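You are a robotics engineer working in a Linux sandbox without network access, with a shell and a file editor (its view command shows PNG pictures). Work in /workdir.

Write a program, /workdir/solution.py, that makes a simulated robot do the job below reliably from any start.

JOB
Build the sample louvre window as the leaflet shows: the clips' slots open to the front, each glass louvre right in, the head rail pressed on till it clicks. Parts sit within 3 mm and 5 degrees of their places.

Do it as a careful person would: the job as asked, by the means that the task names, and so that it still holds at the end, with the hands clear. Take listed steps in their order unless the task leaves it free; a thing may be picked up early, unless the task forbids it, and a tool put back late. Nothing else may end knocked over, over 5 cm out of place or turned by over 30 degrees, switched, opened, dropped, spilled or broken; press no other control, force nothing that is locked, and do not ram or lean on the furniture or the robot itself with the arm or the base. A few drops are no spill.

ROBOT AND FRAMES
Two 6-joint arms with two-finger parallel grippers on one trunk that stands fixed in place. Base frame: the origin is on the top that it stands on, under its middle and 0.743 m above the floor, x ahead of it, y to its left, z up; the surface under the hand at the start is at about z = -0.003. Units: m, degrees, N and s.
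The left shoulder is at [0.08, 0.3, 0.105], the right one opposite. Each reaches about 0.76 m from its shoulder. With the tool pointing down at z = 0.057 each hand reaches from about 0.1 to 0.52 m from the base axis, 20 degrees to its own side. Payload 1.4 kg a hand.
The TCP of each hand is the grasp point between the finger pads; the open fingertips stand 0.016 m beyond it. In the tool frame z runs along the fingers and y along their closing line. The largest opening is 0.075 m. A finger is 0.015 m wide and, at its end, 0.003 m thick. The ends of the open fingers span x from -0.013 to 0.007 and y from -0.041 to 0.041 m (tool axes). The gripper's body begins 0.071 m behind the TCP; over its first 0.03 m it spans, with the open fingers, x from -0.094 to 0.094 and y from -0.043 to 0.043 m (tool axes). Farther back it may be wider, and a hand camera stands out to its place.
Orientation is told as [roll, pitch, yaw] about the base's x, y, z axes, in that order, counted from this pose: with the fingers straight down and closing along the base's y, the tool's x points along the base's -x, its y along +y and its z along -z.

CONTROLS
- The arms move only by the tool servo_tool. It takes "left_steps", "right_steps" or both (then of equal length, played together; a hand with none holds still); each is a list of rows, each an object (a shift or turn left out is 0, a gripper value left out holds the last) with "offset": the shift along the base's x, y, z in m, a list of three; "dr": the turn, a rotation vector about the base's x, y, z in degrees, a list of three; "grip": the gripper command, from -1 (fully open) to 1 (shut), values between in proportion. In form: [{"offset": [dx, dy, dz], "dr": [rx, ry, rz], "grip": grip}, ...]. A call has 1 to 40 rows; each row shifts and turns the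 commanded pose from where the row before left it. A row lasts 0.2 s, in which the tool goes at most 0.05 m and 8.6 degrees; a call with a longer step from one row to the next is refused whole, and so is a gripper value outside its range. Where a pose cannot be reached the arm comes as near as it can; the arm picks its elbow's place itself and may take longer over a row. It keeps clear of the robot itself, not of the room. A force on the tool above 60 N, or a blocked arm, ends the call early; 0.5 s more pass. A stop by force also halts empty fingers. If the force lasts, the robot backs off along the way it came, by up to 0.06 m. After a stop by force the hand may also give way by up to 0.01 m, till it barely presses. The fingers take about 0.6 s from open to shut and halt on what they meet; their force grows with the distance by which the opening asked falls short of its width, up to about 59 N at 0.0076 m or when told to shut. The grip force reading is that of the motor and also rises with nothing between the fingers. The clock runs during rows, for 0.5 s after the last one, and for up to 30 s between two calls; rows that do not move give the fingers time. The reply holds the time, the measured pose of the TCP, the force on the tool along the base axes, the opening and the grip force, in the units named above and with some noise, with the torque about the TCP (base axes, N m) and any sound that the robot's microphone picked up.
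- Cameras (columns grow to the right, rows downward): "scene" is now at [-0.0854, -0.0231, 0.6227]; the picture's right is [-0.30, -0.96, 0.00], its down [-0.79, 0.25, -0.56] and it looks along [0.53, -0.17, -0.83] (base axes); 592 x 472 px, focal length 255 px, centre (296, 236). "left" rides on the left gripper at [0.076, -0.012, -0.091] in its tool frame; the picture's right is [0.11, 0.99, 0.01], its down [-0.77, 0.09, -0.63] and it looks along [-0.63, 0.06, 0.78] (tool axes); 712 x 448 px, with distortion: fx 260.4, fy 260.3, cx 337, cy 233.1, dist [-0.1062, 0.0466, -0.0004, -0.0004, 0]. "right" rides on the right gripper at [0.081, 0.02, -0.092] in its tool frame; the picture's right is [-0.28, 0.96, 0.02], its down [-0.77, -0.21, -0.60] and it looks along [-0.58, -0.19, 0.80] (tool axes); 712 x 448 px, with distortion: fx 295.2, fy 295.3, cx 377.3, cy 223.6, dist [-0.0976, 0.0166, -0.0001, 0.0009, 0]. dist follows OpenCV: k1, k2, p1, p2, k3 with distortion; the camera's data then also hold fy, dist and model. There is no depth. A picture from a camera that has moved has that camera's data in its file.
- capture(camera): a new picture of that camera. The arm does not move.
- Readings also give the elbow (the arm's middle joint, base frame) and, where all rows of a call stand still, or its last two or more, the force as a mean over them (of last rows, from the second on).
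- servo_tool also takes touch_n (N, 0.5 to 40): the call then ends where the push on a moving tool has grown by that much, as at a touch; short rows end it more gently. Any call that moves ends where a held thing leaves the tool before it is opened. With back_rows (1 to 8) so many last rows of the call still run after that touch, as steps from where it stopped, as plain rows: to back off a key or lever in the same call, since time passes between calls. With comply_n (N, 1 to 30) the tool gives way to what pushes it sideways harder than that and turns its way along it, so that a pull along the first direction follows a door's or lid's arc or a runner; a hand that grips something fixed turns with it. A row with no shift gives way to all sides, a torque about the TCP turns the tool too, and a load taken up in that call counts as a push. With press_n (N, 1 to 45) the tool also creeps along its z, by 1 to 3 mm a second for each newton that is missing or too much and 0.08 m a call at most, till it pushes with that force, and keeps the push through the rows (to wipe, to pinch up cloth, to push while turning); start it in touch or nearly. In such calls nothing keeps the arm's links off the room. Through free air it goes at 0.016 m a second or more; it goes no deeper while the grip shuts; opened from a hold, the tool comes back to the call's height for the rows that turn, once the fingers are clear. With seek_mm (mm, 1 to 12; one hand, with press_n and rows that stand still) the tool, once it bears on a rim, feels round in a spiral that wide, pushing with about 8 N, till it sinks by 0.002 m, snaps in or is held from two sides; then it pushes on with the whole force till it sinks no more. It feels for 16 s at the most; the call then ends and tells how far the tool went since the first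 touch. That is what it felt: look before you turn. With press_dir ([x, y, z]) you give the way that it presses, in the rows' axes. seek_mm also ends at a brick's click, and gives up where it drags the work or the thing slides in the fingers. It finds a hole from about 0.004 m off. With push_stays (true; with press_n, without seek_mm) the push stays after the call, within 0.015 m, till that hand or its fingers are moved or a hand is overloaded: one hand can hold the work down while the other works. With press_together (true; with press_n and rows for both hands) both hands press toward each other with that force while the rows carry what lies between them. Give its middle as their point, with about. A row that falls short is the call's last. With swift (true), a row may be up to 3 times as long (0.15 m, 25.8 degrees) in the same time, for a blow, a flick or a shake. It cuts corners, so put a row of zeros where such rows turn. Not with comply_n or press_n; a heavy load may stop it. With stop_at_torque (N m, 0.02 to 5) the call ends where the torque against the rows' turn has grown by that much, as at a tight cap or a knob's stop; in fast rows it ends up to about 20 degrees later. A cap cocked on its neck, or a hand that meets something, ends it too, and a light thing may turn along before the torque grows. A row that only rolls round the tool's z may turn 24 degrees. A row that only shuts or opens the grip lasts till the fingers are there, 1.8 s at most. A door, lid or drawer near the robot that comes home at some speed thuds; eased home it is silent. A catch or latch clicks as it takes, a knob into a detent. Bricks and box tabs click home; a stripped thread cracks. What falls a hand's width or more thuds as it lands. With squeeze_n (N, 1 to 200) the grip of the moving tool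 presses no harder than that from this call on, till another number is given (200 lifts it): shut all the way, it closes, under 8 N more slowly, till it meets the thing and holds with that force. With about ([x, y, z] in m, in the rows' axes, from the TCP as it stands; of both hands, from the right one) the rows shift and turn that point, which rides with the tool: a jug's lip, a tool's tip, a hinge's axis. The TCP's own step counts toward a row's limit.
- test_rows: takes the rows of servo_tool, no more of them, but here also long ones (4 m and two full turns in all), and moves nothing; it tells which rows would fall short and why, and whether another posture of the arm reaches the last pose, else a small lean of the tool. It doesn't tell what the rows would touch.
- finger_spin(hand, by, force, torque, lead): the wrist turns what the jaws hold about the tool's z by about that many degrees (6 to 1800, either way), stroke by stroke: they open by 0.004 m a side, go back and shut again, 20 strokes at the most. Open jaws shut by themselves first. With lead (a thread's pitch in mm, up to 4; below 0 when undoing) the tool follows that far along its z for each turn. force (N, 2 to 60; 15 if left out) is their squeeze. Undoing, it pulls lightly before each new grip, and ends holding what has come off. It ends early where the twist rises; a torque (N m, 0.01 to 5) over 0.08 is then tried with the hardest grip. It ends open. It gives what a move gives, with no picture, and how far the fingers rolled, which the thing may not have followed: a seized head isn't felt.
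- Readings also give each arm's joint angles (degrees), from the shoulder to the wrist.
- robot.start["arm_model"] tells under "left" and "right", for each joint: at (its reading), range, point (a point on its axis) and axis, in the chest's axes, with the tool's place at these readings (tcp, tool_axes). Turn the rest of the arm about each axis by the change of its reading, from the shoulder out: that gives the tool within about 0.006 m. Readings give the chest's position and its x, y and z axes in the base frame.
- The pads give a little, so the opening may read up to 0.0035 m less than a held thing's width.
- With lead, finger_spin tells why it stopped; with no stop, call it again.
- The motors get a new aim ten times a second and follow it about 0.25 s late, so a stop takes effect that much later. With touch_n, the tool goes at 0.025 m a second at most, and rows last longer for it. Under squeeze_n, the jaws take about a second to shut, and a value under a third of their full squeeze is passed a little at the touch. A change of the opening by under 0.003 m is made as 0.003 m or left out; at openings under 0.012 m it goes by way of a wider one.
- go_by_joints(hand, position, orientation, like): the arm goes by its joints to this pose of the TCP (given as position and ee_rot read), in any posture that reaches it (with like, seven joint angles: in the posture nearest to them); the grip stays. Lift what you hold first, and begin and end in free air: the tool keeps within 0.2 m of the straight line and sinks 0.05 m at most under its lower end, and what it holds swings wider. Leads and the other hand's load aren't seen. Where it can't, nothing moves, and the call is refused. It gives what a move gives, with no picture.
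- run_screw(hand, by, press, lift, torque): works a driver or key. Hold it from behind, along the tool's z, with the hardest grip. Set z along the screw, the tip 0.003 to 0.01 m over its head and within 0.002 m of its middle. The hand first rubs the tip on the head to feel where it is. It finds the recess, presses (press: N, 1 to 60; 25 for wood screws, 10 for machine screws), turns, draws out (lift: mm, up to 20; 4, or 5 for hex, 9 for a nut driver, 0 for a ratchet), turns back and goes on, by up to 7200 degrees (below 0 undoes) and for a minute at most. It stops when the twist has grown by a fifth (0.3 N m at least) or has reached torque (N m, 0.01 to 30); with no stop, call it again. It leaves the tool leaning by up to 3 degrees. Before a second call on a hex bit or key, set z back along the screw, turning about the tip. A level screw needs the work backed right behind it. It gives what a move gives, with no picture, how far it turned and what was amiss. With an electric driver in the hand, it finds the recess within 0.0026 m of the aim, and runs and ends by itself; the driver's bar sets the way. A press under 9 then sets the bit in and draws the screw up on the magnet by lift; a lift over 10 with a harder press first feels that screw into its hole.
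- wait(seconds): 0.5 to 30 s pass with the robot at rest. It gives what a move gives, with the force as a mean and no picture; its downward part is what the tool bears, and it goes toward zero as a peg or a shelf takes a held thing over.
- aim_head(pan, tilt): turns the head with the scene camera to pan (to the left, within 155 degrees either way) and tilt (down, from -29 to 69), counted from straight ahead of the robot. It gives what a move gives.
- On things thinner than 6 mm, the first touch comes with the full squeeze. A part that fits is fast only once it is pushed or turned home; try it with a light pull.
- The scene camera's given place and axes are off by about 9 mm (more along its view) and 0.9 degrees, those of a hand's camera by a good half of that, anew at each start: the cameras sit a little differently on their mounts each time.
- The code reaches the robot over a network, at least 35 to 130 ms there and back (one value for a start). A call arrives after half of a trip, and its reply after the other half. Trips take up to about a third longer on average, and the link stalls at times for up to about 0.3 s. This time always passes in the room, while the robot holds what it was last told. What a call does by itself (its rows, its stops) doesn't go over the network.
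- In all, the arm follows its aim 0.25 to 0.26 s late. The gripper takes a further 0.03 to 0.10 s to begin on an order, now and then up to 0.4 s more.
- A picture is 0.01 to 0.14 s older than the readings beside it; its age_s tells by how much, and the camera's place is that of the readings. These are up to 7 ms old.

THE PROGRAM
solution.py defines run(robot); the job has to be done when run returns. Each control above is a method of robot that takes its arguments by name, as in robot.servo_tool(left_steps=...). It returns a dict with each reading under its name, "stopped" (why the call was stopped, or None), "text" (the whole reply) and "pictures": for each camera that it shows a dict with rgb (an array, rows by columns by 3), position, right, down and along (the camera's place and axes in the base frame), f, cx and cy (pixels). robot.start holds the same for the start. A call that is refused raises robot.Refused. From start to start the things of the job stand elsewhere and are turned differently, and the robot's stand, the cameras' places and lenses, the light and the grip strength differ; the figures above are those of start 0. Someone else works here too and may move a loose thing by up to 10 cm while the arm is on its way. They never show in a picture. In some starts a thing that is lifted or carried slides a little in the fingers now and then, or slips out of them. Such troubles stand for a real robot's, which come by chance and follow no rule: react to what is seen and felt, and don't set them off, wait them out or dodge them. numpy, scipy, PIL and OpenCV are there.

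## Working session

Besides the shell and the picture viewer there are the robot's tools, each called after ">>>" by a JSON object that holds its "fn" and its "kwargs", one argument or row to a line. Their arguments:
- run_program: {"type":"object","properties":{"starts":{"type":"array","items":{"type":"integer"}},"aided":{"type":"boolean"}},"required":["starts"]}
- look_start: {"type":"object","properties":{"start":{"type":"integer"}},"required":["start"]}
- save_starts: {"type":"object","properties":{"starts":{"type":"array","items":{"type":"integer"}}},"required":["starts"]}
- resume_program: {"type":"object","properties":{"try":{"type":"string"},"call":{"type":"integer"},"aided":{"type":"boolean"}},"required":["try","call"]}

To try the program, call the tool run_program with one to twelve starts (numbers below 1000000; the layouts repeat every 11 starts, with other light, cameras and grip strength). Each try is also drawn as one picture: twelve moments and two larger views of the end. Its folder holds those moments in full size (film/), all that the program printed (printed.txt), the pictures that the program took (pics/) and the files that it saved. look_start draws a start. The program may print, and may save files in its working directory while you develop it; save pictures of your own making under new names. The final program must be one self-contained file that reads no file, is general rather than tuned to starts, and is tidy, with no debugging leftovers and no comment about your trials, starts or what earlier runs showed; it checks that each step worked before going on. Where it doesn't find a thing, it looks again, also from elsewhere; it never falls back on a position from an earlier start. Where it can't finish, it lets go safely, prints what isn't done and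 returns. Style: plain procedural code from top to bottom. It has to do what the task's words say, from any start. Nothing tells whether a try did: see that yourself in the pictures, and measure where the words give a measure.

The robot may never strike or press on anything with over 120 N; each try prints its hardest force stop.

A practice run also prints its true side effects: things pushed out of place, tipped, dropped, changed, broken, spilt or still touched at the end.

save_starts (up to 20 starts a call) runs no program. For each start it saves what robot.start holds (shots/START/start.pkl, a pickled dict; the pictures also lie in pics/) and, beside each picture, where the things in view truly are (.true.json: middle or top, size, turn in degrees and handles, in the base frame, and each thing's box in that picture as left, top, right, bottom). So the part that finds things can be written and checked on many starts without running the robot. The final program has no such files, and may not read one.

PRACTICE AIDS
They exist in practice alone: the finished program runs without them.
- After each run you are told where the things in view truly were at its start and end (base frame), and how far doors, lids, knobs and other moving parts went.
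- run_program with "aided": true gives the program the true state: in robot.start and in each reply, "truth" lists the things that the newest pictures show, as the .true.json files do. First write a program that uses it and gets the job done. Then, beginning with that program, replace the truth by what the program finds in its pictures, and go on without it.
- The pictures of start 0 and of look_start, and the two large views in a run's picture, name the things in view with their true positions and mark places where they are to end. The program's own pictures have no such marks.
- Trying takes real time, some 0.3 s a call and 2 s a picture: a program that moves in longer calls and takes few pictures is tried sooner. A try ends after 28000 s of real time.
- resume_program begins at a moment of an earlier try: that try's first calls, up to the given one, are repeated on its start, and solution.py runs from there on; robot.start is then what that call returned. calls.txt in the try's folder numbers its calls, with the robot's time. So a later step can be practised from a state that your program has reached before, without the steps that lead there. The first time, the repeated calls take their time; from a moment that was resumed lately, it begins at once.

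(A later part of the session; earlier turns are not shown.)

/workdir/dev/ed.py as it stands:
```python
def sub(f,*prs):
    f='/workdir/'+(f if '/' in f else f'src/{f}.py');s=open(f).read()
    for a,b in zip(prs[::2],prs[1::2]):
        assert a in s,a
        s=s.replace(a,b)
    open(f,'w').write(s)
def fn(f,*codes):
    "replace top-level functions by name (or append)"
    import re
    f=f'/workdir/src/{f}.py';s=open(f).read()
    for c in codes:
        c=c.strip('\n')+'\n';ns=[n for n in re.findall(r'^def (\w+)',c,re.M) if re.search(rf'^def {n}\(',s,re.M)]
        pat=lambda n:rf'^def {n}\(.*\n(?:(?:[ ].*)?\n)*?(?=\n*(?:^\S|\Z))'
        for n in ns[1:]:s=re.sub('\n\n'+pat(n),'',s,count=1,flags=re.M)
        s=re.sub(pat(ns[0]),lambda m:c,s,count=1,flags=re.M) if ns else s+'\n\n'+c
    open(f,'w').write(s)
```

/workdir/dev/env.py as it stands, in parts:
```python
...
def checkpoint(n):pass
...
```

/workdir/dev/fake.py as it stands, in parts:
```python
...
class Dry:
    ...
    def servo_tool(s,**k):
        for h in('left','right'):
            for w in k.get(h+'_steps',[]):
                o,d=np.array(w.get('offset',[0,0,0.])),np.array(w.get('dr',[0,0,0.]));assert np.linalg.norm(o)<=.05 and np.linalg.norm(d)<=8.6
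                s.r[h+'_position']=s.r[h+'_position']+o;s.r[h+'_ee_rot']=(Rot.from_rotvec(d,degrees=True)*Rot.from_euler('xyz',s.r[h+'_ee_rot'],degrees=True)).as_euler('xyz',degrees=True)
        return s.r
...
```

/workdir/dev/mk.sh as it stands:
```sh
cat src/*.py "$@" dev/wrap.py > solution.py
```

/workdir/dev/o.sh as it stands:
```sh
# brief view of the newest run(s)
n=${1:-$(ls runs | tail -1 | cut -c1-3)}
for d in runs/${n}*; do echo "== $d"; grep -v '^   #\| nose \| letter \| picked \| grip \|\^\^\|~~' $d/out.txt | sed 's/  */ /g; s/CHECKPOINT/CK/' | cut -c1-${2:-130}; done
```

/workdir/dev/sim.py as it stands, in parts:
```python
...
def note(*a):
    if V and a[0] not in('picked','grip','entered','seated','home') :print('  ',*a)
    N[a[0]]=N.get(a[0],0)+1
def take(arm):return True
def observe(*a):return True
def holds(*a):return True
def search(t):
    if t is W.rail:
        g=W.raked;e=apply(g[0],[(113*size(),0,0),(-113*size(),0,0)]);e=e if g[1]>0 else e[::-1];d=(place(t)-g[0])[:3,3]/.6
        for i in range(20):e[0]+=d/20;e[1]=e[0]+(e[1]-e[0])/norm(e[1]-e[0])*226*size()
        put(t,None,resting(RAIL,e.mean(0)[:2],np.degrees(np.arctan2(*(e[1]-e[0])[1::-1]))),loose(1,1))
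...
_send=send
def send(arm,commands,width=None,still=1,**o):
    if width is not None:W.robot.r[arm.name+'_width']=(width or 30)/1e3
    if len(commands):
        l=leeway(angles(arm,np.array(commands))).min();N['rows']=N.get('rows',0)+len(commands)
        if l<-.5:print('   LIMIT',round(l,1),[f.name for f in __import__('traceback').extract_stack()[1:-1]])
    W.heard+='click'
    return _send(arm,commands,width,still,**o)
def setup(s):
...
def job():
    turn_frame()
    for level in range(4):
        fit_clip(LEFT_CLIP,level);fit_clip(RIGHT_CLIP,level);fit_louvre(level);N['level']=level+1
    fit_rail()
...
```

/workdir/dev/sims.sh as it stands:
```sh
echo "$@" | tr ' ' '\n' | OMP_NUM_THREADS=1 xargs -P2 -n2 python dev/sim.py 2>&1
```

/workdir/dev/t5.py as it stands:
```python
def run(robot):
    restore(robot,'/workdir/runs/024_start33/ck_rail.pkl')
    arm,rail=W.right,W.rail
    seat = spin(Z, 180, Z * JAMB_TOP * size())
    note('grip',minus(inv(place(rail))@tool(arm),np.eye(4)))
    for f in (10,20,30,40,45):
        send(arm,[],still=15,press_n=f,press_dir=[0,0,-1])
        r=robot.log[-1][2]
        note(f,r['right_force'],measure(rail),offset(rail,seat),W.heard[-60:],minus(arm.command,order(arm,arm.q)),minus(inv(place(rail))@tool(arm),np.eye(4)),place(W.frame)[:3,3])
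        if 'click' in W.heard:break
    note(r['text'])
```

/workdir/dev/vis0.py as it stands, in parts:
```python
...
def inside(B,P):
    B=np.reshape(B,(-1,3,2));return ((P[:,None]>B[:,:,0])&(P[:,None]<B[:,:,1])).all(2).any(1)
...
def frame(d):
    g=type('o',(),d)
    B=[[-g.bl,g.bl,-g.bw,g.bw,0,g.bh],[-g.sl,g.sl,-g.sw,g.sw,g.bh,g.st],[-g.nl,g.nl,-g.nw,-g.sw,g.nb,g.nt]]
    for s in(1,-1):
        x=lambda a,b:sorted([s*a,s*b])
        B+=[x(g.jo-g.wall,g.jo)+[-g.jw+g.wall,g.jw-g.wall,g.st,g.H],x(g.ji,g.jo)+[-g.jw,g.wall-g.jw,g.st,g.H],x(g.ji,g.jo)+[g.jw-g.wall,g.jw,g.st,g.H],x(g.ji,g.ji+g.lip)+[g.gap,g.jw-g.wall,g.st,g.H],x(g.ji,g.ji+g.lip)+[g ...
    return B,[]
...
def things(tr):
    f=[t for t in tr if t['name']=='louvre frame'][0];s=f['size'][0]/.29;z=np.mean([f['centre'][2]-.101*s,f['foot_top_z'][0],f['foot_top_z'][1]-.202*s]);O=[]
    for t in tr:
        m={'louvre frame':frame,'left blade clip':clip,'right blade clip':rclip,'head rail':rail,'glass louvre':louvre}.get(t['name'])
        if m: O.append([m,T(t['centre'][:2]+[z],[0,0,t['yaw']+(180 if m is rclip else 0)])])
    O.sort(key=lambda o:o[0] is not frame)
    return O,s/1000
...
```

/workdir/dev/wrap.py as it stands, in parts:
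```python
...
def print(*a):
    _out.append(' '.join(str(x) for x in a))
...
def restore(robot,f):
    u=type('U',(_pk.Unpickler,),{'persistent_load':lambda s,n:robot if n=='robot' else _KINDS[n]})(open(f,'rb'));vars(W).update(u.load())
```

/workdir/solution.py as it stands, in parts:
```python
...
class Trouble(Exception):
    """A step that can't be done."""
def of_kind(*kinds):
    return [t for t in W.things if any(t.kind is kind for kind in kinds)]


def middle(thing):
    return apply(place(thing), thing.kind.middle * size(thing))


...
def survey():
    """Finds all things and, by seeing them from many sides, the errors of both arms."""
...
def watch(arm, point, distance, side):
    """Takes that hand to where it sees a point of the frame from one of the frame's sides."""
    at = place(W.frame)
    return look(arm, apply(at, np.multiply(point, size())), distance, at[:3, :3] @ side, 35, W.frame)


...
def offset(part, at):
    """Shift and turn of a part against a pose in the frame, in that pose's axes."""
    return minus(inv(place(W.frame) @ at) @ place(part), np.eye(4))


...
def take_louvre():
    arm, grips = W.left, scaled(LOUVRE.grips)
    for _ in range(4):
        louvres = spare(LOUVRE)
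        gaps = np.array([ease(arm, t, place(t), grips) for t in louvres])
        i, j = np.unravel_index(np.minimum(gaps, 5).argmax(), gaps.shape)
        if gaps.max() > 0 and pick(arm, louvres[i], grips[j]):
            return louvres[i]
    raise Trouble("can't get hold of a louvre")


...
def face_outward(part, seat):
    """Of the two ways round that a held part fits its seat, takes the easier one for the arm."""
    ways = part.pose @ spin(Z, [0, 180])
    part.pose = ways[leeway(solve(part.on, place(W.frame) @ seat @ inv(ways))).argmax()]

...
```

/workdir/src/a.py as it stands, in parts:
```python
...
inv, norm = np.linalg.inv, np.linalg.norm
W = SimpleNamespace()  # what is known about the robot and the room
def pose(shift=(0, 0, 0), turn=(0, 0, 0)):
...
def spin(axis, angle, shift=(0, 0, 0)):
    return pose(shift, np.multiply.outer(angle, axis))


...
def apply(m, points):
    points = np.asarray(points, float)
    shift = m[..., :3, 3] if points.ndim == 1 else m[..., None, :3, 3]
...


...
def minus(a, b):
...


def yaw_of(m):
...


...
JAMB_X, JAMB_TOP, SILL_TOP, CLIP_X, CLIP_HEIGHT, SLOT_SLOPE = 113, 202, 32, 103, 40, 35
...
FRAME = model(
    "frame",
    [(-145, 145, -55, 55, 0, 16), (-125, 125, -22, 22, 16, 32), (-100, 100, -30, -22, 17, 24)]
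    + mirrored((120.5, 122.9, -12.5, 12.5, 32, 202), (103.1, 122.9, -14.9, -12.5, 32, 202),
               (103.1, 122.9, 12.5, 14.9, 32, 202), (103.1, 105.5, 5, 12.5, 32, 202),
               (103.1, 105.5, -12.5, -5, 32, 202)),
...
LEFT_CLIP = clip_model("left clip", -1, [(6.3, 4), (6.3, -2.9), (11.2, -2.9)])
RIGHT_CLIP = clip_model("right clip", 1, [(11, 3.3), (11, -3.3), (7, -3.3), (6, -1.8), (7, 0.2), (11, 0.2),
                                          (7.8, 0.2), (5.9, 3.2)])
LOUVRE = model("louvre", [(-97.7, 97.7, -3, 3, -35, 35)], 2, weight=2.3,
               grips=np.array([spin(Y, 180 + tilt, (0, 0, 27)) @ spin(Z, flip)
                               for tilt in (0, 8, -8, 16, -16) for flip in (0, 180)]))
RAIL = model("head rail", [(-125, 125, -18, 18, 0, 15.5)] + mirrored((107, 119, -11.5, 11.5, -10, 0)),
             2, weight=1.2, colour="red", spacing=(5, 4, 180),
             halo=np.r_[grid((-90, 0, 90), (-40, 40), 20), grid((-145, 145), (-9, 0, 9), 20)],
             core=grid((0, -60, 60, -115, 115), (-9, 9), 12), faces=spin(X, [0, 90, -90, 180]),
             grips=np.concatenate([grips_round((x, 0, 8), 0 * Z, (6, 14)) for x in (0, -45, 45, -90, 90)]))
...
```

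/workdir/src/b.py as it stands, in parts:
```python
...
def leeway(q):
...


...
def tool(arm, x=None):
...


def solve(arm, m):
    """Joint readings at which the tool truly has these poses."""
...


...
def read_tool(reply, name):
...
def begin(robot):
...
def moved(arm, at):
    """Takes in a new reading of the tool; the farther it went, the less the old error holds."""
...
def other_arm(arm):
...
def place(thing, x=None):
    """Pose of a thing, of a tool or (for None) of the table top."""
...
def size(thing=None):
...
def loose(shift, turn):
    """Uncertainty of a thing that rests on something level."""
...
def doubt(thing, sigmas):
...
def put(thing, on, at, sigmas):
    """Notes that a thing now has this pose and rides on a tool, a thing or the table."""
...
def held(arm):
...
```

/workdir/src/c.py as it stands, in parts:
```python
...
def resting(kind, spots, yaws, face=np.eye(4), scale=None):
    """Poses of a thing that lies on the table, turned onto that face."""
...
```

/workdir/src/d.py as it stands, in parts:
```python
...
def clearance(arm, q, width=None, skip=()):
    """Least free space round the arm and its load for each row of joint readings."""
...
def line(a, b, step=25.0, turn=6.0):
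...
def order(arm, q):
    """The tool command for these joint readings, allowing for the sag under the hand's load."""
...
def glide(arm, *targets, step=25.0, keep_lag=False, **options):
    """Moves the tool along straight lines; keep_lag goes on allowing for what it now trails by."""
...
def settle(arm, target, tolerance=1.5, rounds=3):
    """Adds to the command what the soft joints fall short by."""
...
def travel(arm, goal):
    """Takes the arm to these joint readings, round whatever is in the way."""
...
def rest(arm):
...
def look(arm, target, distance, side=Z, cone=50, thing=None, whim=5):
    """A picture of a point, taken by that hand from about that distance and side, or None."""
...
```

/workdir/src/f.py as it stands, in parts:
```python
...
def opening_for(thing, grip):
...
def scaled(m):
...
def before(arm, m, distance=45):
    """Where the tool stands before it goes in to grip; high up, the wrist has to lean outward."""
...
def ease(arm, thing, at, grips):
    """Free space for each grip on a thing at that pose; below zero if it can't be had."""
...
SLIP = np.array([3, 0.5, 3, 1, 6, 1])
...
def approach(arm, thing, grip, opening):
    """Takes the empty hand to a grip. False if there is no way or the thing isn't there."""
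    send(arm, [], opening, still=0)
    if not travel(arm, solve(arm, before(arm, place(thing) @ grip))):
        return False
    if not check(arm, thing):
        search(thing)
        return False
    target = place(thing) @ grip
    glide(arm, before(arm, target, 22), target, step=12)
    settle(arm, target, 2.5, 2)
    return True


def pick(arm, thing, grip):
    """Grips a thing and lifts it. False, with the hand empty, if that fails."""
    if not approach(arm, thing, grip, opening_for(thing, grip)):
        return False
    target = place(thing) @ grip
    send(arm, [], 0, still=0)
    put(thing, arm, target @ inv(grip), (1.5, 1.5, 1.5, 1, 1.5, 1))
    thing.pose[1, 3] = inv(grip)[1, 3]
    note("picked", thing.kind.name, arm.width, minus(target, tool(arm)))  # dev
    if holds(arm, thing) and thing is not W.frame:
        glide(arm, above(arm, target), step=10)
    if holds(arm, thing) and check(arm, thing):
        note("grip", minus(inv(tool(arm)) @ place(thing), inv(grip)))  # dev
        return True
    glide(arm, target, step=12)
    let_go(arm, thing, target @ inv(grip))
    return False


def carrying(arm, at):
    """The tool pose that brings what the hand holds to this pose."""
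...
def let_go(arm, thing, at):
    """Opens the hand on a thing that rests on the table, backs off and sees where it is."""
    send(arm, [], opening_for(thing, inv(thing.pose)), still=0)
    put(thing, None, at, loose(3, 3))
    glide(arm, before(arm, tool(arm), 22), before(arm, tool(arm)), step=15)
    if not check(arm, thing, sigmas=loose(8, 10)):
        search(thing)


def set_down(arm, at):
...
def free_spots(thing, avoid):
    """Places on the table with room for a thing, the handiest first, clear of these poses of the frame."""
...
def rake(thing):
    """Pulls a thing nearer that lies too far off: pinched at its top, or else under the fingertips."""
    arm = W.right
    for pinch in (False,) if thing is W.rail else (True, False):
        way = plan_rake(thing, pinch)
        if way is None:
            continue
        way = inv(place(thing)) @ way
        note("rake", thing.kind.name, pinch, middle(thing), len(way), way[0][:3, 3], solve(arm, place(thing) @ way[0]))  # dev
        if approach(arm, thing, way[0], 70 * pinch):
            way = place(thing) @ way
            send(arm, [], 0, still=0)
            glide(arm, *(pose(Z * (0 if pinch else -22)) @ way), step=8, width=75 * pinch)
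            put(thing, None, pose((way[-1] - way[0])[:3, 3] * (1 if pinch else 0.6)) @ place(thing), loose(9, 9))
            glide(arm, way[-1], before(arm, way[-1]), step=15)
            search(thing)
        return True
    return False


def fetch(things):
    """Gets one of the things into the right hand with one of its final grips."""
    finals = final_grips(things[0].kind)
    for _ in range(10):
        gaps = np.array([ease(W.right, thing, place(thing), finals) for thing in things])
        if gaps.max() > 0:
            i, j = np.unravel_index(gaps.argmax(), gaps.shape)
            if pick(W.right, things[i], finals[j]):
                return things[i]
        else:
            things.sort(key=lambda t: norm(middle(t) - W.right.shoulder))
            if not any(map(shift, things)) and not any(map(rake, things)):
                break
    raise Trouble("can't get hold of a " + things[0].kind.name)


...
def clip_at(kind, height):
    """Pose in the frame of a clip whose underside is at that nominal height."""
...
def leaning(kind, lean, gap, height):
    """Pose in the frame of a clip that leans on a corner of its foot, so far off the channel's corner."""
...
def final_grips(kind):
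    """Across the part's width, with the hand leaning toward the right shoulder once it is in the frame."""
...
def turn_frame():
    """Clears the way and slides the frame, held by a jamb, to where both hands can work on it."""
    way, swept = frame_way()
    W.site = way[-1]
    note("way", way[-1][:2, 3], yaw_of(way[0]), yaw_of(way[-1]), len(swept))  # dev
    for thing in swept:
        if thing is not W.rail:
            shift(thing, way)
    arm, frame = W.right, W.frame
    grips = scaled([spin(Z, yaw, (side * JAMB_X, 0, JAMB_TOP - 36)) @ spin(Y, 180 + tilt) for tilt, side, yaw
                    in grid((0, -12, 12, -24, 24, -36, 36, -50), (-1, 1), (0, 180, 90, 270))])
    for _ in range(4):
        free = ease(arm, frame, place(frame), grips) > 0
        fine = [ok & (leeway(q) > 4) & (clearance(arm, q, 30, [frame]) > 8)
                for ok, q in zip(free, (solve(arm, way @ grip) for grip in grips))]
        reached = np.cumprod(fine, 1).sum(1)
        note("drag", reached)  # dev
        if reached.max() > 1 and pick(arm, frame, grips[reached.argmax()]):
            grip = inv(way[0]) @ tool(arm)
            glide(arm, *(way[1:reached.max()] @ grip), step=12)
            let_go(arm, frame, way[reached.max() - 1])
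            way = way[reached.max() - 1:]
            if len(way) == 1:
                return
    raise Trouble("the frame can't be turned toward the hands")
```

View /workdir/dev/a.png

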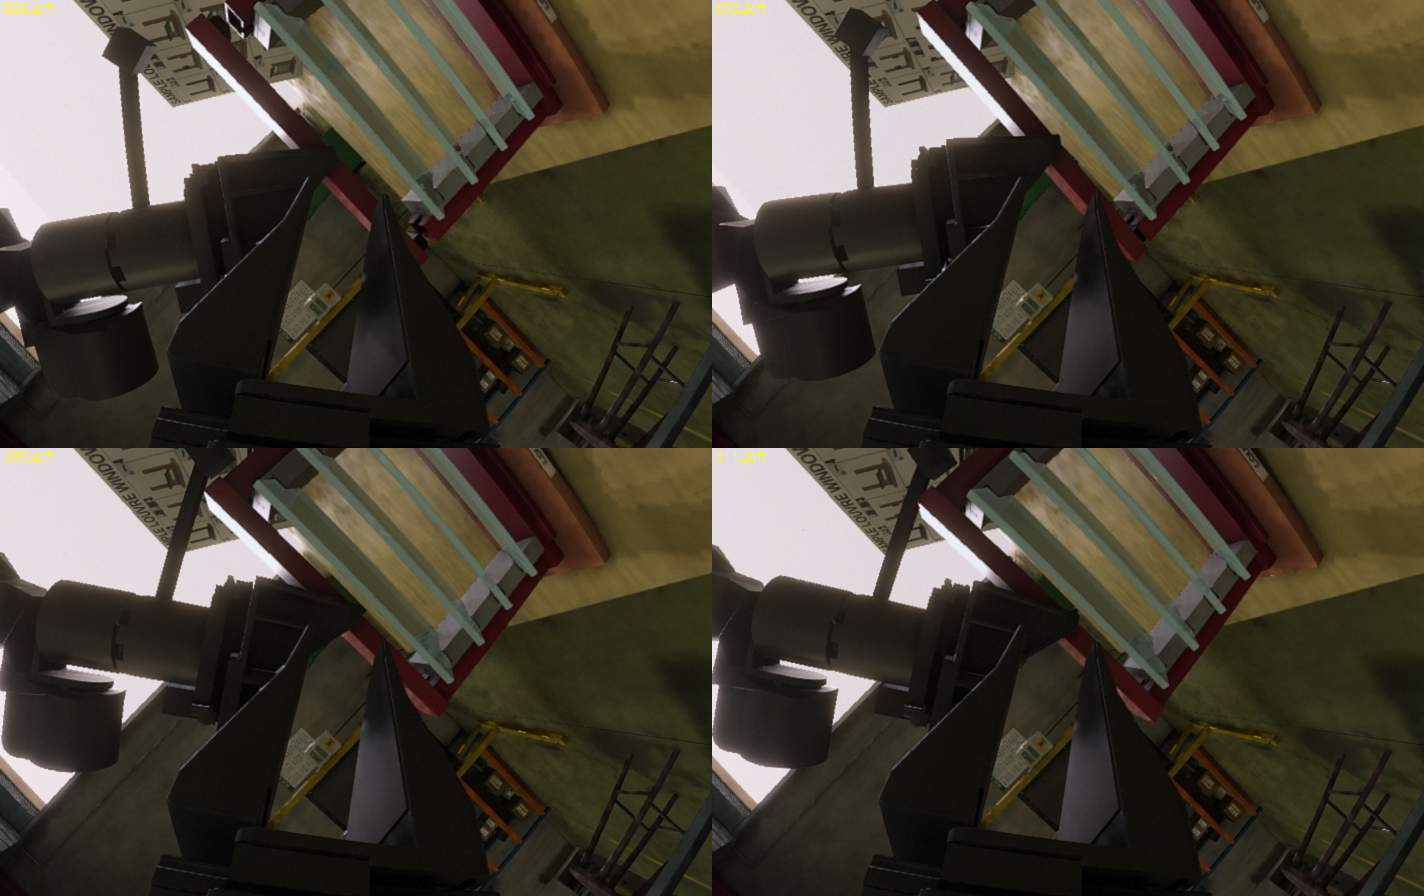

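```bash
cd /workdir && cp -r src dev/src_024 && cat > src/g.py <<'EOF'


# ------------------------------------------------------------------ building

NUDGE = np.array([3, 3, 0.3, 0.6, 0.1, 1])
SEATED = np.array([0.5, 0.5, 0.7, 1, 0.5, 0.7])


def spare(kind):
    return [t for t in of_kind(kind) if t.on is not W.frame]


def watch(arm, point, side, whim=5):
    """Takes that hand to where it sees a point of the frame from one of the frame's sides."""
    at = place(W.frame)
    shots = (look(arm, apply(at, np.multiply(point, size())), distance, at[:3, :3] @ side, cone, W.frame, whim)
             for distance, cone in ((245, 35), (290, 50)))
    return next(filter(None, shots), None)


def measure(part):
    """Sees with both hands where the frame and the held part are. False if one of them is gone."""
    arm, frame_seen, part_seen = part.on, [], []
    for each in (arm, other_arm(arm)):
        shot = take(each)
        frame_seen.append(observe(shot, W.frame, NUDGE))
        part_seen.append(observe(shot, part, SLIP))
    return holds(arm, part) and any(part_seen) and any(frame_seen)


def offset(part, at):
    """Shift and turn of a part against a pose in the frame, in that pose's axes."""
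    return minus(inv(place(W.frame) @ at) @ place(part), np.eye(4))


def proud(part, at):
    """How far the worse end of a part stands out beyond a pose in the frame."""
    miss = offset(part, at)
    note("proud", part.kind.name, miss)  # dev
    return miss[2] + np.radians(abs(miss[4])) * part.kind.corners[-1, 0] if norm(miss[:2]) < 7 else np.inf


def holding_at(part, at):
    """The tool pose that brings a held part to this pose in the frame."""
    return carrying(part.on, place(W.frame) @ at)


def face_outward(part, seat):
    """Of the two ways round that a held part fits its seat, takes the easier one for the arm."""
    ways = part.pose @ spin(Z, [0, 180])
    part.pose = ways[leeway(solve(part.on, place(W.frame) @ seat @ inv(ways))).argmax()]


def lead_in(part, ways, inside, *view):
    """Tries ways of poses in the frame, the first three by sight and the rest by feel, till a part is inside."""
    arm, name = part.on, part.kind.name
    if not travel(arm, solve(arm, holding_at(part, ways[0][0]))):
        raise Trouble("the " + name + " did not get to the frame")
    watch(other_arm(arm), *view)
    for far, near, nearest, *by_feel in ways:
        settle(arm, holding_at(part, far), 3, 2)
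        if not (measure(part) and glide(arm, holding_at(part, near), step=5, keep_lag=True) and measure(part)):
            raise Trouble("the " + name + " or the frame is out of place")
        settle(arm, holding_at(part, nearest), 0.8)
        glide(arm, *holding_at(part, np.repeat(by_feel, 4, 0)), step=2, keep_lag=True)
        if measure(part) and proud(part, inside) < 0:
            return
        if not holds(arm, part):
            set_opening(arm, opening_for(part, inv(part.pose)))
        glide(arm, pose(20 * (place(W.frame) @ inside)[:3, 2]) @ tool(arm), holding_at(part, far), step=4)
    raise Trouble("the " + name + " does not go in")


def fit_clip(kind, level):
    """Dips a corner of the clip's foot into the channel, slides it to the walls, stands it up and lowers it."""
    arm, height, clip = W.right, SILL_TOP + level * CLIP_HEIGHT, fetch(spare(kind))

    def at(lean, gap, rise, pull=0):
        # Under a downward push the soft wrist yields outward, away from the near jamb's back wall.
        return pose(X * pull * (kind is RIGHT_CLIP)) @ leaning(kind, lean, gap, rise)

    ways = [[at(0.7, 2, 25), at(1, gap, 9), at(1, gap, 5), at(1, gap, -3), at(1, gap, -10, 2),
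             at(1, -1.5, -10, 5), at(0, -1.5, -11, 5), at(0, 0, -16)] for gap in (1.7, 1, 2.5, 0.3)]
    lead_in(clip, ways, clip_at(kind, JAMB_TOP - 6), (kind.side * CLIP_X, 0, 170), (0, -1, 0.5))
    down = holding_at(clip, [clip_at(kind, h) for h in range(JAMB_TOP - 24, height, -5)])
    free = clearance(arm, solve(arm, down), 60, [clip])
    glide(arm, *down[:max(2, np.cumprod(free > 5).sum())], step=6)
    set_opening(arm, 44 * size() + 15)
    put(clip, W.frame, place(W.frame) @ clip_at(kind, height), SEATED)
    glide(arm, down[0], before(arm, pose(Z * 25) @ down[0], 30), step=15)
    return clip


def take_louvre():
    arm, grips = W.left, scaled(LOUVRE.grips)
    for _ in range(5):
        if held(arm):
            return held(arm)
        louvres = spare(LOUVRE)
        gaps = np.array([ease(arm, t, place(t), grips) for t in louvres])
        i, j = np.unravel_index(np.minimum(gaps, 5).argmax(), gaps.shape)
        if gaps.max() > 0:
            pick(arm, louvres[i], grips[j])
    raise Trouble("can't get hold of a louvre")


def fit_louvre(level):
    """Leads one corner of a louvre into the mouth of its slot, then the other, and pushes it right in."""
    arm, louvre, corner = W.left, take_louvre(), np.array([97.7, 0, -35]) * size()
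    height = SILL_TOP + level * CLIP_HEIGHT
    seat = scaled(spin(X, 90 - SLOT_SLOPE, (0, 13.9, height + 5.7)) @ pose(Z * 35))
    face_outward(louvre, seat)

    def at(out, lead=0, gap=0, up=0, twist=0):
        turn = np.degrees(np.array([0, lead, -twist]) / (2 * corner[0]))
        return seat @ pose(corner + (-gap, up, out * size()), turn) @ pose(-corner)

    ways = [[at(out, 14, gap, up) for out in (78, 62, 57, 44)]
            + [at(44, 14, gap, 4), at(37, 16, gap, 3), at(37, 16, -2, 0, -2.5), at(37, 7, -2, 0, -2.5),
               at(37, 7, -2, 0, 2.5), at(32, 0, -1, 0, 1.5)]
            for gap, up in ((2.5, -2.5), (3.5, -3.5), (2.5, -1.5), (4, -2.5))]
    lead_in(louvre, ways, at(39), (0, -35, height + 26), (0, -0.2, 1))
    for _ in range(3):
        glide(arm, holding_at(louvre, at(-3)), step=3, keep_lag=True)
        if not measure(louvre) or proud(louvre, seat) < 1.5:
            break
    home = tool(arm)
    put(louvre, W.frame, place(W.frame) @ seat, SEATED)
    glide(arm, home, step=5)
    set_opening(arm, 26)
    glide(arm, home @ pose(-55 * Z), step=12)
    return louvre


def clicked():
    return "snap" in W.heard or "click" in W.heard


def press(arm, *forces):
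    """Presses down harder and harder till the rail clicks."""
    for force in forces:
        if not clicked():
            send(arm, [], still=15, press_n=force, press_dir=[0, 0, -1])
            note("pressed", force, W.robot.log[-1][2]["right_force"], minus(arm.command, order(arm, arm.q)))  # dev


def fit_rail():
    """Sets the head rail's plugs into the jambs and presses it on, as hard as a leaning hand safely can."""
    arm, rail, seat = W.right, fetch([W.rail]), scaled(spin(Z, 180, Z * JAMB_TOP))
    face_outward(rail, seat)
    W.heard = ""
    ways = [seat @ pose([(0, 0, 32), (0, 0, 18), (x, 0, 14), (x, 0, 2), (0, 0, -4)]) for x in (0, -1.5, 1.5, -3)]
    lead_in(rail, ways, seat @ pose(Z * 8.5 * size()), (0, 0, 190), (0, -1, 0.3))
    press(arm, 10, 17, 24)
    home = tool(arm)
    put(rail, W.frame, place(W.frame) @ seat, SEATED)
    glide(arm, home, step=5)
    set_opening(arm, 58)
    note("opened", minus(tool(arm), home))  # dev
    glide(arm, before(arm, home, 22), before(arm, home), step=12)
    note("left", minus(tool(arm), before(arm, home)))  # dev
    return rail


def press_rail_home():
    """If the rail has not clicked yet, presses on its middle and its ends with upright fingertips."""
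    arm = W.right
    for x in (0, -95, 95, 0):
        if clicked():
            return
        poses = place(W.rail) @ scaled(spin(Y, np.arange(170, 140, -2), (x, 0, 15.5))) @ pose(-16 * Z)
        slack = leeway(solve(arm, pose(Z * 8) @ poses))
        target = pose(Z * 6) @ poses[np.minimum(slack, 3).argmax()]
        set_opening(arm, 12)
        if travel(arm, solve(arm, before(arm, target))):
            glide(arm, target, step=8, keep_lag=True)
            settle(arm, target)
            press(arm, 20, 32, 44)
            glide(arm, before(arm, target), step=12)
    if not clicked():
        raise Trouble("the head rail does not click")


def confirm(arm, part, side):
    """Sees with that hand, if need be from several places, that a part sits in its seat."""
    shot = take(arm)
    for _ in range(5):
        if shot and observe(shot, W.frame, NUDGE) and observe(shot, part, 3 * SEATED):
            miss = offset(part, part.pose)
            note("seated", part.kind.name, miss)  # dev
            if norm(miss[:3]) < 3 and norm(miss[3:]) < 5:
                rest(W.left)
                return
            doubt(part, 3 * SEATED)
        rest(other_arm(arm))
        shot = watch(arm, part.pose[:3, 3] / size(), side, 200)
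    raise Trouble("the " + part.kind.name + " is not seen in its seat")


# ------------------------------------------------------------------ the job


def put_away(arm):
    """Sets down what a hand holds: where it was taken, or else on a free place."""
    thing = held(arm)
    places = [place(thing.home[0]) @ thing.home[1]]
    if thing.kind is not LOUVRE:
        places += [pose(np.r_[spot - places[0][:2, 3], 0]) @ places[0] for spot in free_spots(thing, ())]
    for at in places:
        if ease(arm, thing, at, (inv(place(thing)) @ tool(arm))[None])[0] > 0:
            return set_down(arm, at)
    raise Trouble("no room to set down the " + thing.kind.name)


def recover():
    """After a step has failed: finds the frame and what was lost, and frees the hands for a new try."""
    lost = []
    for arm in W.arms:
        send(arm, [], still=3)
        thing = held(arm)
        if thing and not holds(arm, thing):
            put(thing, None, resting(thing.kind, middle(thing)[:2], 0), loose(4, 4))
            lost.append(thing)
        elif thing:
            observe(take(arm), thing, 3 * SLIP)
    if not any([observe(take(arm), W.frame, NUDGE) for arm in (*W.arms, None)]):
        search(W.frame)
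    for thing in lost:
        search(thing)
    for arm in W.arms:
        if held(arm) and held(arm).kind is not LOUVRE:
            put_away(arm)
        rest(arm)
    miss = minus(place(W.frame), W.site)
    if norm(miss[:2]) > 25 or abs(miss[5]) > 10:
        turn_frame()


def persist(step, *arguments):
    for _ in range(3):
        try:
            return step(*arguments)
        except Trouble as trouble:
            print("Trying again:", trouble)
            recover()
    return step(*arguments)


def give_up(trouble):
    missing = [t.kind.name for t in of_kind(LEFT_CLIP, RIGHT_CLIP, LOUVRE, RAIL) if t.on is not W.frame]
    print("The window is not finished: %s. Not fitted: %s." % (trouble, ", ".join(missing) or "see before"))
    for arm in W.arms:
        try:
            if held(arm):
                put_away(arm)
        except Trouble as more:
            print("Still in the %s hand: %s." % (arm.name, more))


def run(robot):
    begin(robot)
    try:
        survey()
        checkpoint("survey")  # dev
        persist(turn_frame)
        checkpoint("frame")  # dev
        for level in range(4):
            for kind in (LEFT_CLIP, RIGHT_CLIP):
                confirm(W.left, persist(fit_clip, kind, level), (-0.4 * kind.side, -1, 0.6))
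                checkpoint(kind.name[0].upper() + str(level))  # dev
            confirm(W.right, persist(fit_louvre, level), (0, -0.3, 1))
            checkpoint("G" + str(level))  # dev
        persist(fit_rail)
        press_rail_home()
        confirm(W.left, W.rail, (0, -1, 0.3))
        print("The window is built.")
    except (Trouble, robot.Refused) as trouble:
        give_up(trouble)
    for arm in W.arms:
        rest(arm)
EOF
cat > /tmp/e.py <<'EOF'
exec(open('/workdir/dev/ed.py').read())
fn('d','''
def servo(arm, rows, **options):
    """Runs rows of the servo tool and takes in the readings. False if it was stopped."""
    reply = W.robot.servo_tool(**{arm.name + "_steps": rows}, **options)
    W.heard += str(reply.get("heard") or "")
    for each in W.arms:
        each.width = reply[each.name + "_width"] * 1000
        moved(each, read_tool(reply, each.name))
    if reply["stopped"] or any("out of reach" in key for key in reply):
        arm.command = read_tool(reply, arm.name)
        return False
    return True


def send(arm, commands, still=1, **options):
    """Runs the tool through commanded poses and some rows of standing still."""
    poses = np.array([arm.command, *commands])
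    steps = minus(poses[1:], poses[:-1]) if len(commands) else []
    rows = [{"offset": (s[:3] / 1000).tolist(), "dr": s[3:].tolist()} for s in steps]
    rows += [{"offset": [0, 0, 0]}] * still
    arm.command = poses[-1]
    return all(servo(arm, rows[i:i + 40], **options) for i in range(0, len(rows), 40))


def set_opening(arm, width):
    for _ in range(3):
        if servo(arm, [{"grip": float(np.clip(1 - width / 37.5, -1, 1))}]):
            return
''')
sub('f','send(arm, [], opening, still=0)','set_opening(arm, opening)',
 'send(arm, [], opening_for(thing, inv(thing.pose)), still=0)','set_opening(arm, opening_for(thing, inv(thing.pose)))',
 'send(arm, [], 0, still=0)','set_opening(arm, 0)',
 ', step=8, width=75 * pinch)',', step=8)\n            set_opening(arm, 75 * pinch)',
 '''    target = place(thing) @ grip
    set_opening(arm, 0)
''','''    target, thing.home = place(thing) @ grip, (thing.on, inv(place(thing.on)) @ place(thing))
    set_opening(arm, 0)
''',
 '''    glide(arm, target, step=12)
    let_go(arm, thing, target @ inv(grip))''','''    if holds(arm, thing):
        glide(arm, target, step=12)
    let_go(arm, thing, target @ inv(grip))''',
 '''    put(thing, None, at, loose(3, 3))
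    glide(arm, before''','''    put(thing, thing.home[0], at, loose(3, 3))
    glide(arm, before''',
 'Opens the hand on a thing that rests on the table, backs','Opens the hand on a thing that rests at that pose, backs',
 '''    finals = final_grips(things[0].kind)
    for _ in range(10):''','''    W.site = place(W.frame)
    finals = final_grips(things[0].kind)
    for _ in range(12):''',
 '''            let_go(arm, frame, way[reached.max() - 1])
''','''            note("dragged", minus(tool(arm), way[reached.max() - 1] @ grip))  # dev
            settle(arm, way[reached.max() - 1] @ grip, 4, 2)
            glide(arm, tool(arm), step=8)
            note("dragged", minus(tool(arm), way[reached.max() - 1] @ grip))  # dev
            let_go(arm, frame, resting(FRAME, place(frame)[:2, 3], yaw_of(place(frame))))
            note("dragged", minus(place(frame), way[reached.max() - 1]))  # dev
''')
sub('dev/sim.py','''def send(arm,commands,width=None,still=1,**o):
    if width is not None:W.robot.r[arm.name+'_width']=(width or 30)/1e3
''','''def set_opening(arm,width):W.robot.r[arm.name+'_width']=(width or 30)/1e3;_send(arm,[])
def send(arm,commands,still=1,**o):
''','commands,width,still,**o','commands,still,**o',
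"fit_clip(LEFT_CLIP,level);fit_clip(RIGHT_CLIP,level);fit_louvre(level);","fit_clip(LEFT_CLIP,level);rest(W.left);fit_clip(RIGHT_CLIP,level);rest(W.left);fit_louvre(level);rest(W.left);",
"'entered','seated','home'","'proud','seated'")
EOF
python3 /tmp/e.py; echo > dev/t0.py; sh dev/mk.sh dev/t0.py; cat dev/sims.sh; sh dev/sims.sh 0 1
```

```text
echo "$@" | tr ' ' '\n' | OMP_NUM_THREADS=1 xargs -P2 -n2 python dev/sim.py 2>&1
   LIMIT -2.0 ['job', 'fit_rail', 'fetch', 'pick', 'approach', 'approach', 'glide']
0 ok {'rows': 2381, 'drag': 1, 'level': 4, 'shift': 5} 15 s
1 ok {'rows': 2462, 'drag': 1, 'level': 4, 'shift': 6, 'rake': 1} 18 s
```

```bash
cd /workdir && cat > dev/t5.py <<'EOF'

def run(robot):
    global press
    restore(robot,'/workdir/runs/024_start33/ck_G3.pkl')
    p=press
    press=lambda *a:p(W.right,1.5)
    fit_rail();checkpoint('rail');press=p
    note(W.heard);W.heard=''
    try:press_rail_home()
    except Trouble as e:note(e)
    confirm(W.left, W.rail, (0, -1, 0.3));rest(W.right)
EOF
sh dev/mk.sh dev/t5.py
```

```text
(no output)
```

>>> {"fn": "resume_program", "kwargs": {
  "try": "024_start33",
  "call": 521
}}

```text
start 33: the program ran to its end; ended at 1053 s after 55 calls; force stops 2, the hardest at 83 N; side effects: none; picture: runs/026_start33/film.png
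truly, at the start (base frame, m): louvre frame middle [0.33, -0.171, 0.094], turned -152.0 degrees; left blade clip middle [0.518, -0.406, 0.016], turned -76.0 degrees; right blade clip middle [0.069, -0.081, 0.016], turned 124.0 degrees; glass louvre middle [0.33, 0.125, 0.038], turned 129.0 degrees; left blade clip middle [0.12, -0.133, 0.016], turned 130.0 degrees; right blade clip middle [0.395, -0.431, 0.016], turned -87.0 degrees; glass louvre middle [0.301, 0.102, 0.038], turned 129.0 degrees; left blade clip middle [0.107, 0.095, 0.016], turned -42.0 degrees; right blade clip middle [0.165, -0.047, 0.016], turned -6.0 degrees; glass louvre middle [0.273, 0.079, 0.038], turned 129.0 degrees; left blade clip middle [0.415, -0.51, 0.016], turned 135.0 degrees; right blade clip middle [0.367, -0.327, 0.016], turned 93.0 degrees; glass louvre middle [0.245, 0.056, 0.038], turned 129.0 degrees; head rail middle [0.605, -0.337, 0.009], turned 111.0 degrees; blade stand middle [0.287, 0.09, 0.009], turned 129.0 degrees; leaflet middle [0.264, -0.601, 0.129], turned 128.0 degrees
truly, at the end (base frame, m): louvre frame middle [0.358, -0.163, 0.094], turned -155.0 degrees; left blade clip middle [0.449, -0.122, 0.161], turned -155.0 degrees; right blade clip middle [0.268, -0.204, 0.085], turned -156.0 degrees; glass louvre middle [0.354, -0.149, 0.052], turned -156.0 degrees; left blade clip middle [0.449, -0.122, 0.123], turned -155.0 degrees; right blade clip middle [0.268, -0.204, 0.161], turned -155.0 degrees; glass louvre middle [0.352, -0.15, 0.09], turned -155.0 degrees; left blade clip middle [0.449, -0.122, 0.046], turned -155.0 degrees; right blade clip middle [0.268, -0.204, 0.123], turned -156.0 degrees; glass louvre middle [0.353, -0.15, 0.128], turned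 -155.0 degrees; left blade clip middle [0.449, -0.122, 0.085], turned -155.0 degrees; right blade clip middle [0.268, -0.204, 0.046], turned -156.0 degrees; glass louvre middle [0.353, -0.15, 0.167], turned -155.0 degrees; head rail middle [0.358, -0.163, 0.194], turned -156.0 degrees; leaflet middle [0.264, -0.601, 0.129], turned 128.0 degrees; blade stand middle [0.287, 0.09, 0.009], turned 129.0 degrees
```

```bash
cd /workdir && sh dev/o.sh 026 200
```

```text
== runs/026_start33
 @21 proud head rail [ 0.56 -0.78 -5.97 0.26 -0.64 -0.15]
 @22 pressed 1.5 [0.4, 0.2, 5.0] [ 5.25 2.34 -0.29 -0.15 1.53 -0.24]
 !! 23 ['snap']
 @24 opened [-2.3 -2.08 -6.72 0.15 -1.27 0.06]
 @25 left [ -2.61 -1.83 -13.32 -0.29 -0.36 0.07]
 @25 CK rail
 @25 snap
 @30 pressed 20 [-4.1, -1.2, 18.2] [ 4.8 3.26 15.26 -2.35 7.11 -0.41]
 @31 pressed 32 [-9.6, -2.7, 33.3] [ 5.5 3.66 20.36 -3.83 10.4 -0.4 ]
 @32 pressed 44 [-17.6, -7.7, 47.1] [ 5.8 3.36 22.06 -5.35 13.78 -0.37]
 !! 35 ['stopped in row 3 (right hand): the force on the tool passed its limit at 83 N (the readings are from after the stop); the commanded pose is now the me', 'stopped in row 3 (right hand)']
 @39 pressed 20 [-5.9, -1.6, 17.6] [ 1.63 -0.01 15.23 -2.21 5.2 -0.34]
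 @40 pressed 32 [-13.6, -5.1, 29.6] [ 2.03 -0.01 23.63 -3.98 9.24 -0.27]
 !! 41 ['stopped in row 5 (right hand): the force on the tool passed its limit at 61 N (the readings are from after the stop); the commanded pose is now the me', 'stopped in row 5 (right hand)']
 @41 pressed 44 [2.5, 1.8, -4.2] [ 0. -0. -0. -0. 0. 0.]
 @49 pressed 20 [-4.1, -2.4, 19.6] [13.65 7.84 4.27 -1.36 4. 0.03]
 @50 pressed 32 [-9.9, -4.7, 32.7] [14.75 8.14 9.57 -2.96 7.56 0.03]
 @51 pressed 44 [-17.9, -8.2, 46.0] [14.35 8.54 11.37 -4.34 10.68 0.14]
 @52 the head rail does not click
 @53 seated head rail [ 0.16 -0.44 0.42 -0.52 -0.03 0.22]
cpu 3 real 280 calls 56
```

```bash
cd /workdir && cat > /tmp/e.py <<'EOF'
exec(open('/workdir/dev/ed.py').read())
fn('g','''
def press(arm, force):
    """Presses down in small steps, giving way sideways, till the rail clicks or that force is reached."""
    start = arm.command
    for _ in range(25):
        if not clicked() and arm.force[2] < force:
            send(arm, [pose((*np.clip(arm.force[:2] / 3, -3, 3), -3)) @ arm.command])
            note("pressed", arm.force, minus(arm.command, order(arm, arm.q)))  # dev
    send(arm, line(arm.command, start, 8))
''')
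sub('g','press(arm, 10, 17, 24)','press(arm, 24)','press(arm, 20, 32, 44)','press(arm, 46)','''    note("opened", minus(tool(arm), home))  # dev
''','','''    note("left", minus(tool(arm), before(arm, home)))  # dev
''','')
sub('d','''        each.width = reply[each.name + "_width"] * 1000
''','''        each.width, each.force = reply[each.name + "_width"] * 1000, np.array(reply[each.name + "_force"])
''')
EOF
python3 /tmp/e.py; cat > dev/t5.py <<'EOF'

def run(robot):
    global clicked
    restore(robot,'/workdir/runs/024_start33/ck_G3.pkl')
    clicked=lambda:len(robot.log)>95
    fit_rail();checkpoint('rail')
    try:press_rail_home()
    except Trouble as e:note(e)
    confirm(W.left, W.rail, (0, -1, 0.3));rest(W.right)
EOF
sh dev/mk.sh dev/t5.py
```

```text
(no output)
```

>>> {"fn": "resume_program", "kwargs": {
  "try": "024_start33",
  "call": 521
}}

```text
start 33: the program ran to its end; ended at 1073 s after 100 calls; force stops 0; side effects: none; picture: runs/027_start33/film.png
truly, at the start (base frame, m): louvre frame middle [0.33, -0.171, 0.094], turned -152.0 degrees; left blade clip middle [0.518, -0.406, 0.016], turned -76.0 degrees; right blade clip middle [0.069, -0.081, 0.016], turned 124.0 degrees; glass louvre middle [0.33, 0.125, 0.038], turned 129.0 degrees; left blade clip middle [0.12, -0.133, 0.016], turned 130.0 degrees; right blade clip middle [0.395, -0.431, 0.016], turned -87.0 degrees; glass louvre middle [0.301, 0.102, 0.038], turned 129.0 degrees; left blade clip middle [0.107, 0.095, 0.016], turned -42.0 degrees; right blade clip middle [0.165, -0.047, 0.016], turned -6.0 degrees; glass louvre middle [0.273, 0.079, 0.038], turned 129.0 degrees; left blade clip middle [0.415, -0.51, 0.016], turned 135.0 degrees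; right blade clip middle [0.367, -0.327, 0.016], turned 93.0 degrees; glass louvre middle [0.245, 0.056, 0.038], turned 129.0 degrees; head rail middle [0.605, -0.337, 0.009], turned 111.0 degrees; blade stand middle [0.287, 0.09, 0.009], turned 129.0 degrees; leaflet middle [0.264, -0.601, 0.129], turned 128.0 degrees
truly, at the end (base frame, m): louvre frame middle [0.358, -0.163, 0.094], turned -155.0 degrees; left blade clip middle [0.448, -0.122, 0.161], turned -155.0 degrees; right blade clip middle [0.267, -0.205, 0.085], turned -156.0 degrees; glass louvre middle [0.353, -0.15, 0.052], turned -156.0 degrees; left blade clip middle [0.448, -0.122, 0.123], turned -156.0 degrees; right blade clip middle [0.267, -0.204, 0.161], turned -155.0 degrees; glass louvre middle [0.353, -0.15, 0.09], turned -155.0 degrees; left blade clip middle [0.448, -0.122, 0.046], turned -156.0 degrees; right blade clip middle [0.267, -0.204, 0.123], turned -156.0 degrees; glass louvre middle [0.353, -0.15, 0.128], turned -156.0 degrees; left blade clip middle [0.448, -0.122, 0.085], turned -156.0 degrees; right blade clip middle [0.267, -0.204, 0.046], turned -156.0 degrees; glass louvre middle [0.352, -0.15, 0.167], turned -156.0 degrees; head rail middle [0.358, -0.163, 0.194], turned -155.0 degrees; blade stand middle [0.287, 0.09, 0.009], turned 129.0 degrees; leaflet middle [0.264, -0.601, 0.129], turned 128.0 degrees
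```

```bash
cd /workdir && sh dev/o.sh 027 100 | awk '!/pressed/ || NR%3==0'
```

```text
== runs/027_start33
 @22 proud head rail [ 2.7 -0.98 -6.47 -0.28 -0.85 -0.02]
 @23 pressed [1.5 1.3 3.2] [ 5.58 1.59 -3.15 0.31 1.02 -0.18]
 !! 25 ['snap']
 @25 pressed [ 0.8 -0.3 5.1] [ 5.86 1.66 -7.73 0.07 1.48 -0.28]
 @28 pressed [-1. -0.7 8.9] [ 5.45 0.98 -16.34 -0.48 2.93 -0.24]
 @31 pressed [-1.1 0. 12.2] [ 3.23 0.81 -24.99 -1.25 4.61 -0.07]
 @34 pressed [-4.2 -1.4 12.7] [ 0.7 -0.48 -33.54 -1.98 6.2 -0.19]
 @37 pressed [-4.3 -2.3 14.3] [ -4.58 -2.29 -40.41 -2.65 7.82 -0.15]
 @40 pressed [-5.3 -2.9 15.4] [ -9.7 -4.83 -47.59 -3.37 9.53 -0.2 ]
 @43 pressed [-5.4 -2.8 16.9] [-14.95 -7.6 -56.23 -4.3 11.6 -0.23]
 @46 pressed [-6.7 -3. 19.2] [-22.09 -10.09 -64.71 -5.32 13.84 -0.16]
 @51 CK rail
 @55 pressed [5.6 2. 4.8] [ 5.34 0.63 2.13 0.22 0.64 -0.4 ]
 @58 pressed [ 1.2 -0.1 5.7] [ 7.9 2.43 -6.47 -0.23 1.54 -0.29]
 @61 pressed [-0.7 -1.2 11. ] [ 8.54 1.67 -15.07 -0.86 3.01 -0.26]
 @64 pressed [-2.2 -0.2 12.7] [ 7.67 1.5 -23.57 -1.54 4.57 -0.11]
 @67 pressed [-2.6 -1.3 17.4] [ 6.1 1.33 -32.07 -2.22 6.13 -0.17]
 @70 pressed [-3.8 -1.6 19.8] [ 2.87 -0.3 -38.97 -2.95 7.78 -0.22]
 @73 pressed [-4.6 -1.6 22.6] [ -1.06 -2.17 -45.97 -3.73 9.51 -0.17]
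 @76 pressed [-5.7 -2.8 24.5] [ -5.46 -3.47 -52.97 -4.41 11.07 -0.11]
 @79 pressed [-7.6 -2.4 26.4] [-11.73 -6.03 -61.27 -5.3 13.2 -0.11]
 @89 pressed [ 1.1 -1.5 6.6] [ 5.67 1.4 -4.6 -0.18 1.4 -0.34]
 @92 pressed [-2.1 -0.3 11.2] [ 5.13 1.53 -13.1 -0.98 3.24 -0.1 ]
 @95 pressed [-2.4 -1.2 17.1] [ 3.37 0.83 -20.6 -1.75 4.98 -0.26]
 @98 seated head rail [-0. -0.05 0.45 -0.48 -0.04 -0. ]
cpu 4 real 338 calls 101
```

```bash
cd /workdir && cat > /tmp/e.py <<'EOF'
exec(open('/workdir/dev/ed.py').read())
fn('g','''
def press(arm, force):
    """Presses down in small steps till the rail clicks or that force is reached, and eases off."""
    start = arm.command
    for _ in range(25):
        if clicked() or arm.force[2] > force or not send(arm, [pose(-4 * Z) @ arm.command]):
            break
    note("pressed", _, arm.force)  # dev
    send(arm, line(arm.command, start, 8))
''')
sub('g','press(arm, 24)','press(arm, 22)','press(arm, 46)','press(arm, 44)')
EOF
python3 /tmp/e.py; sh dev/mk.sh dev/t0.py
```

```text
(no output)
```

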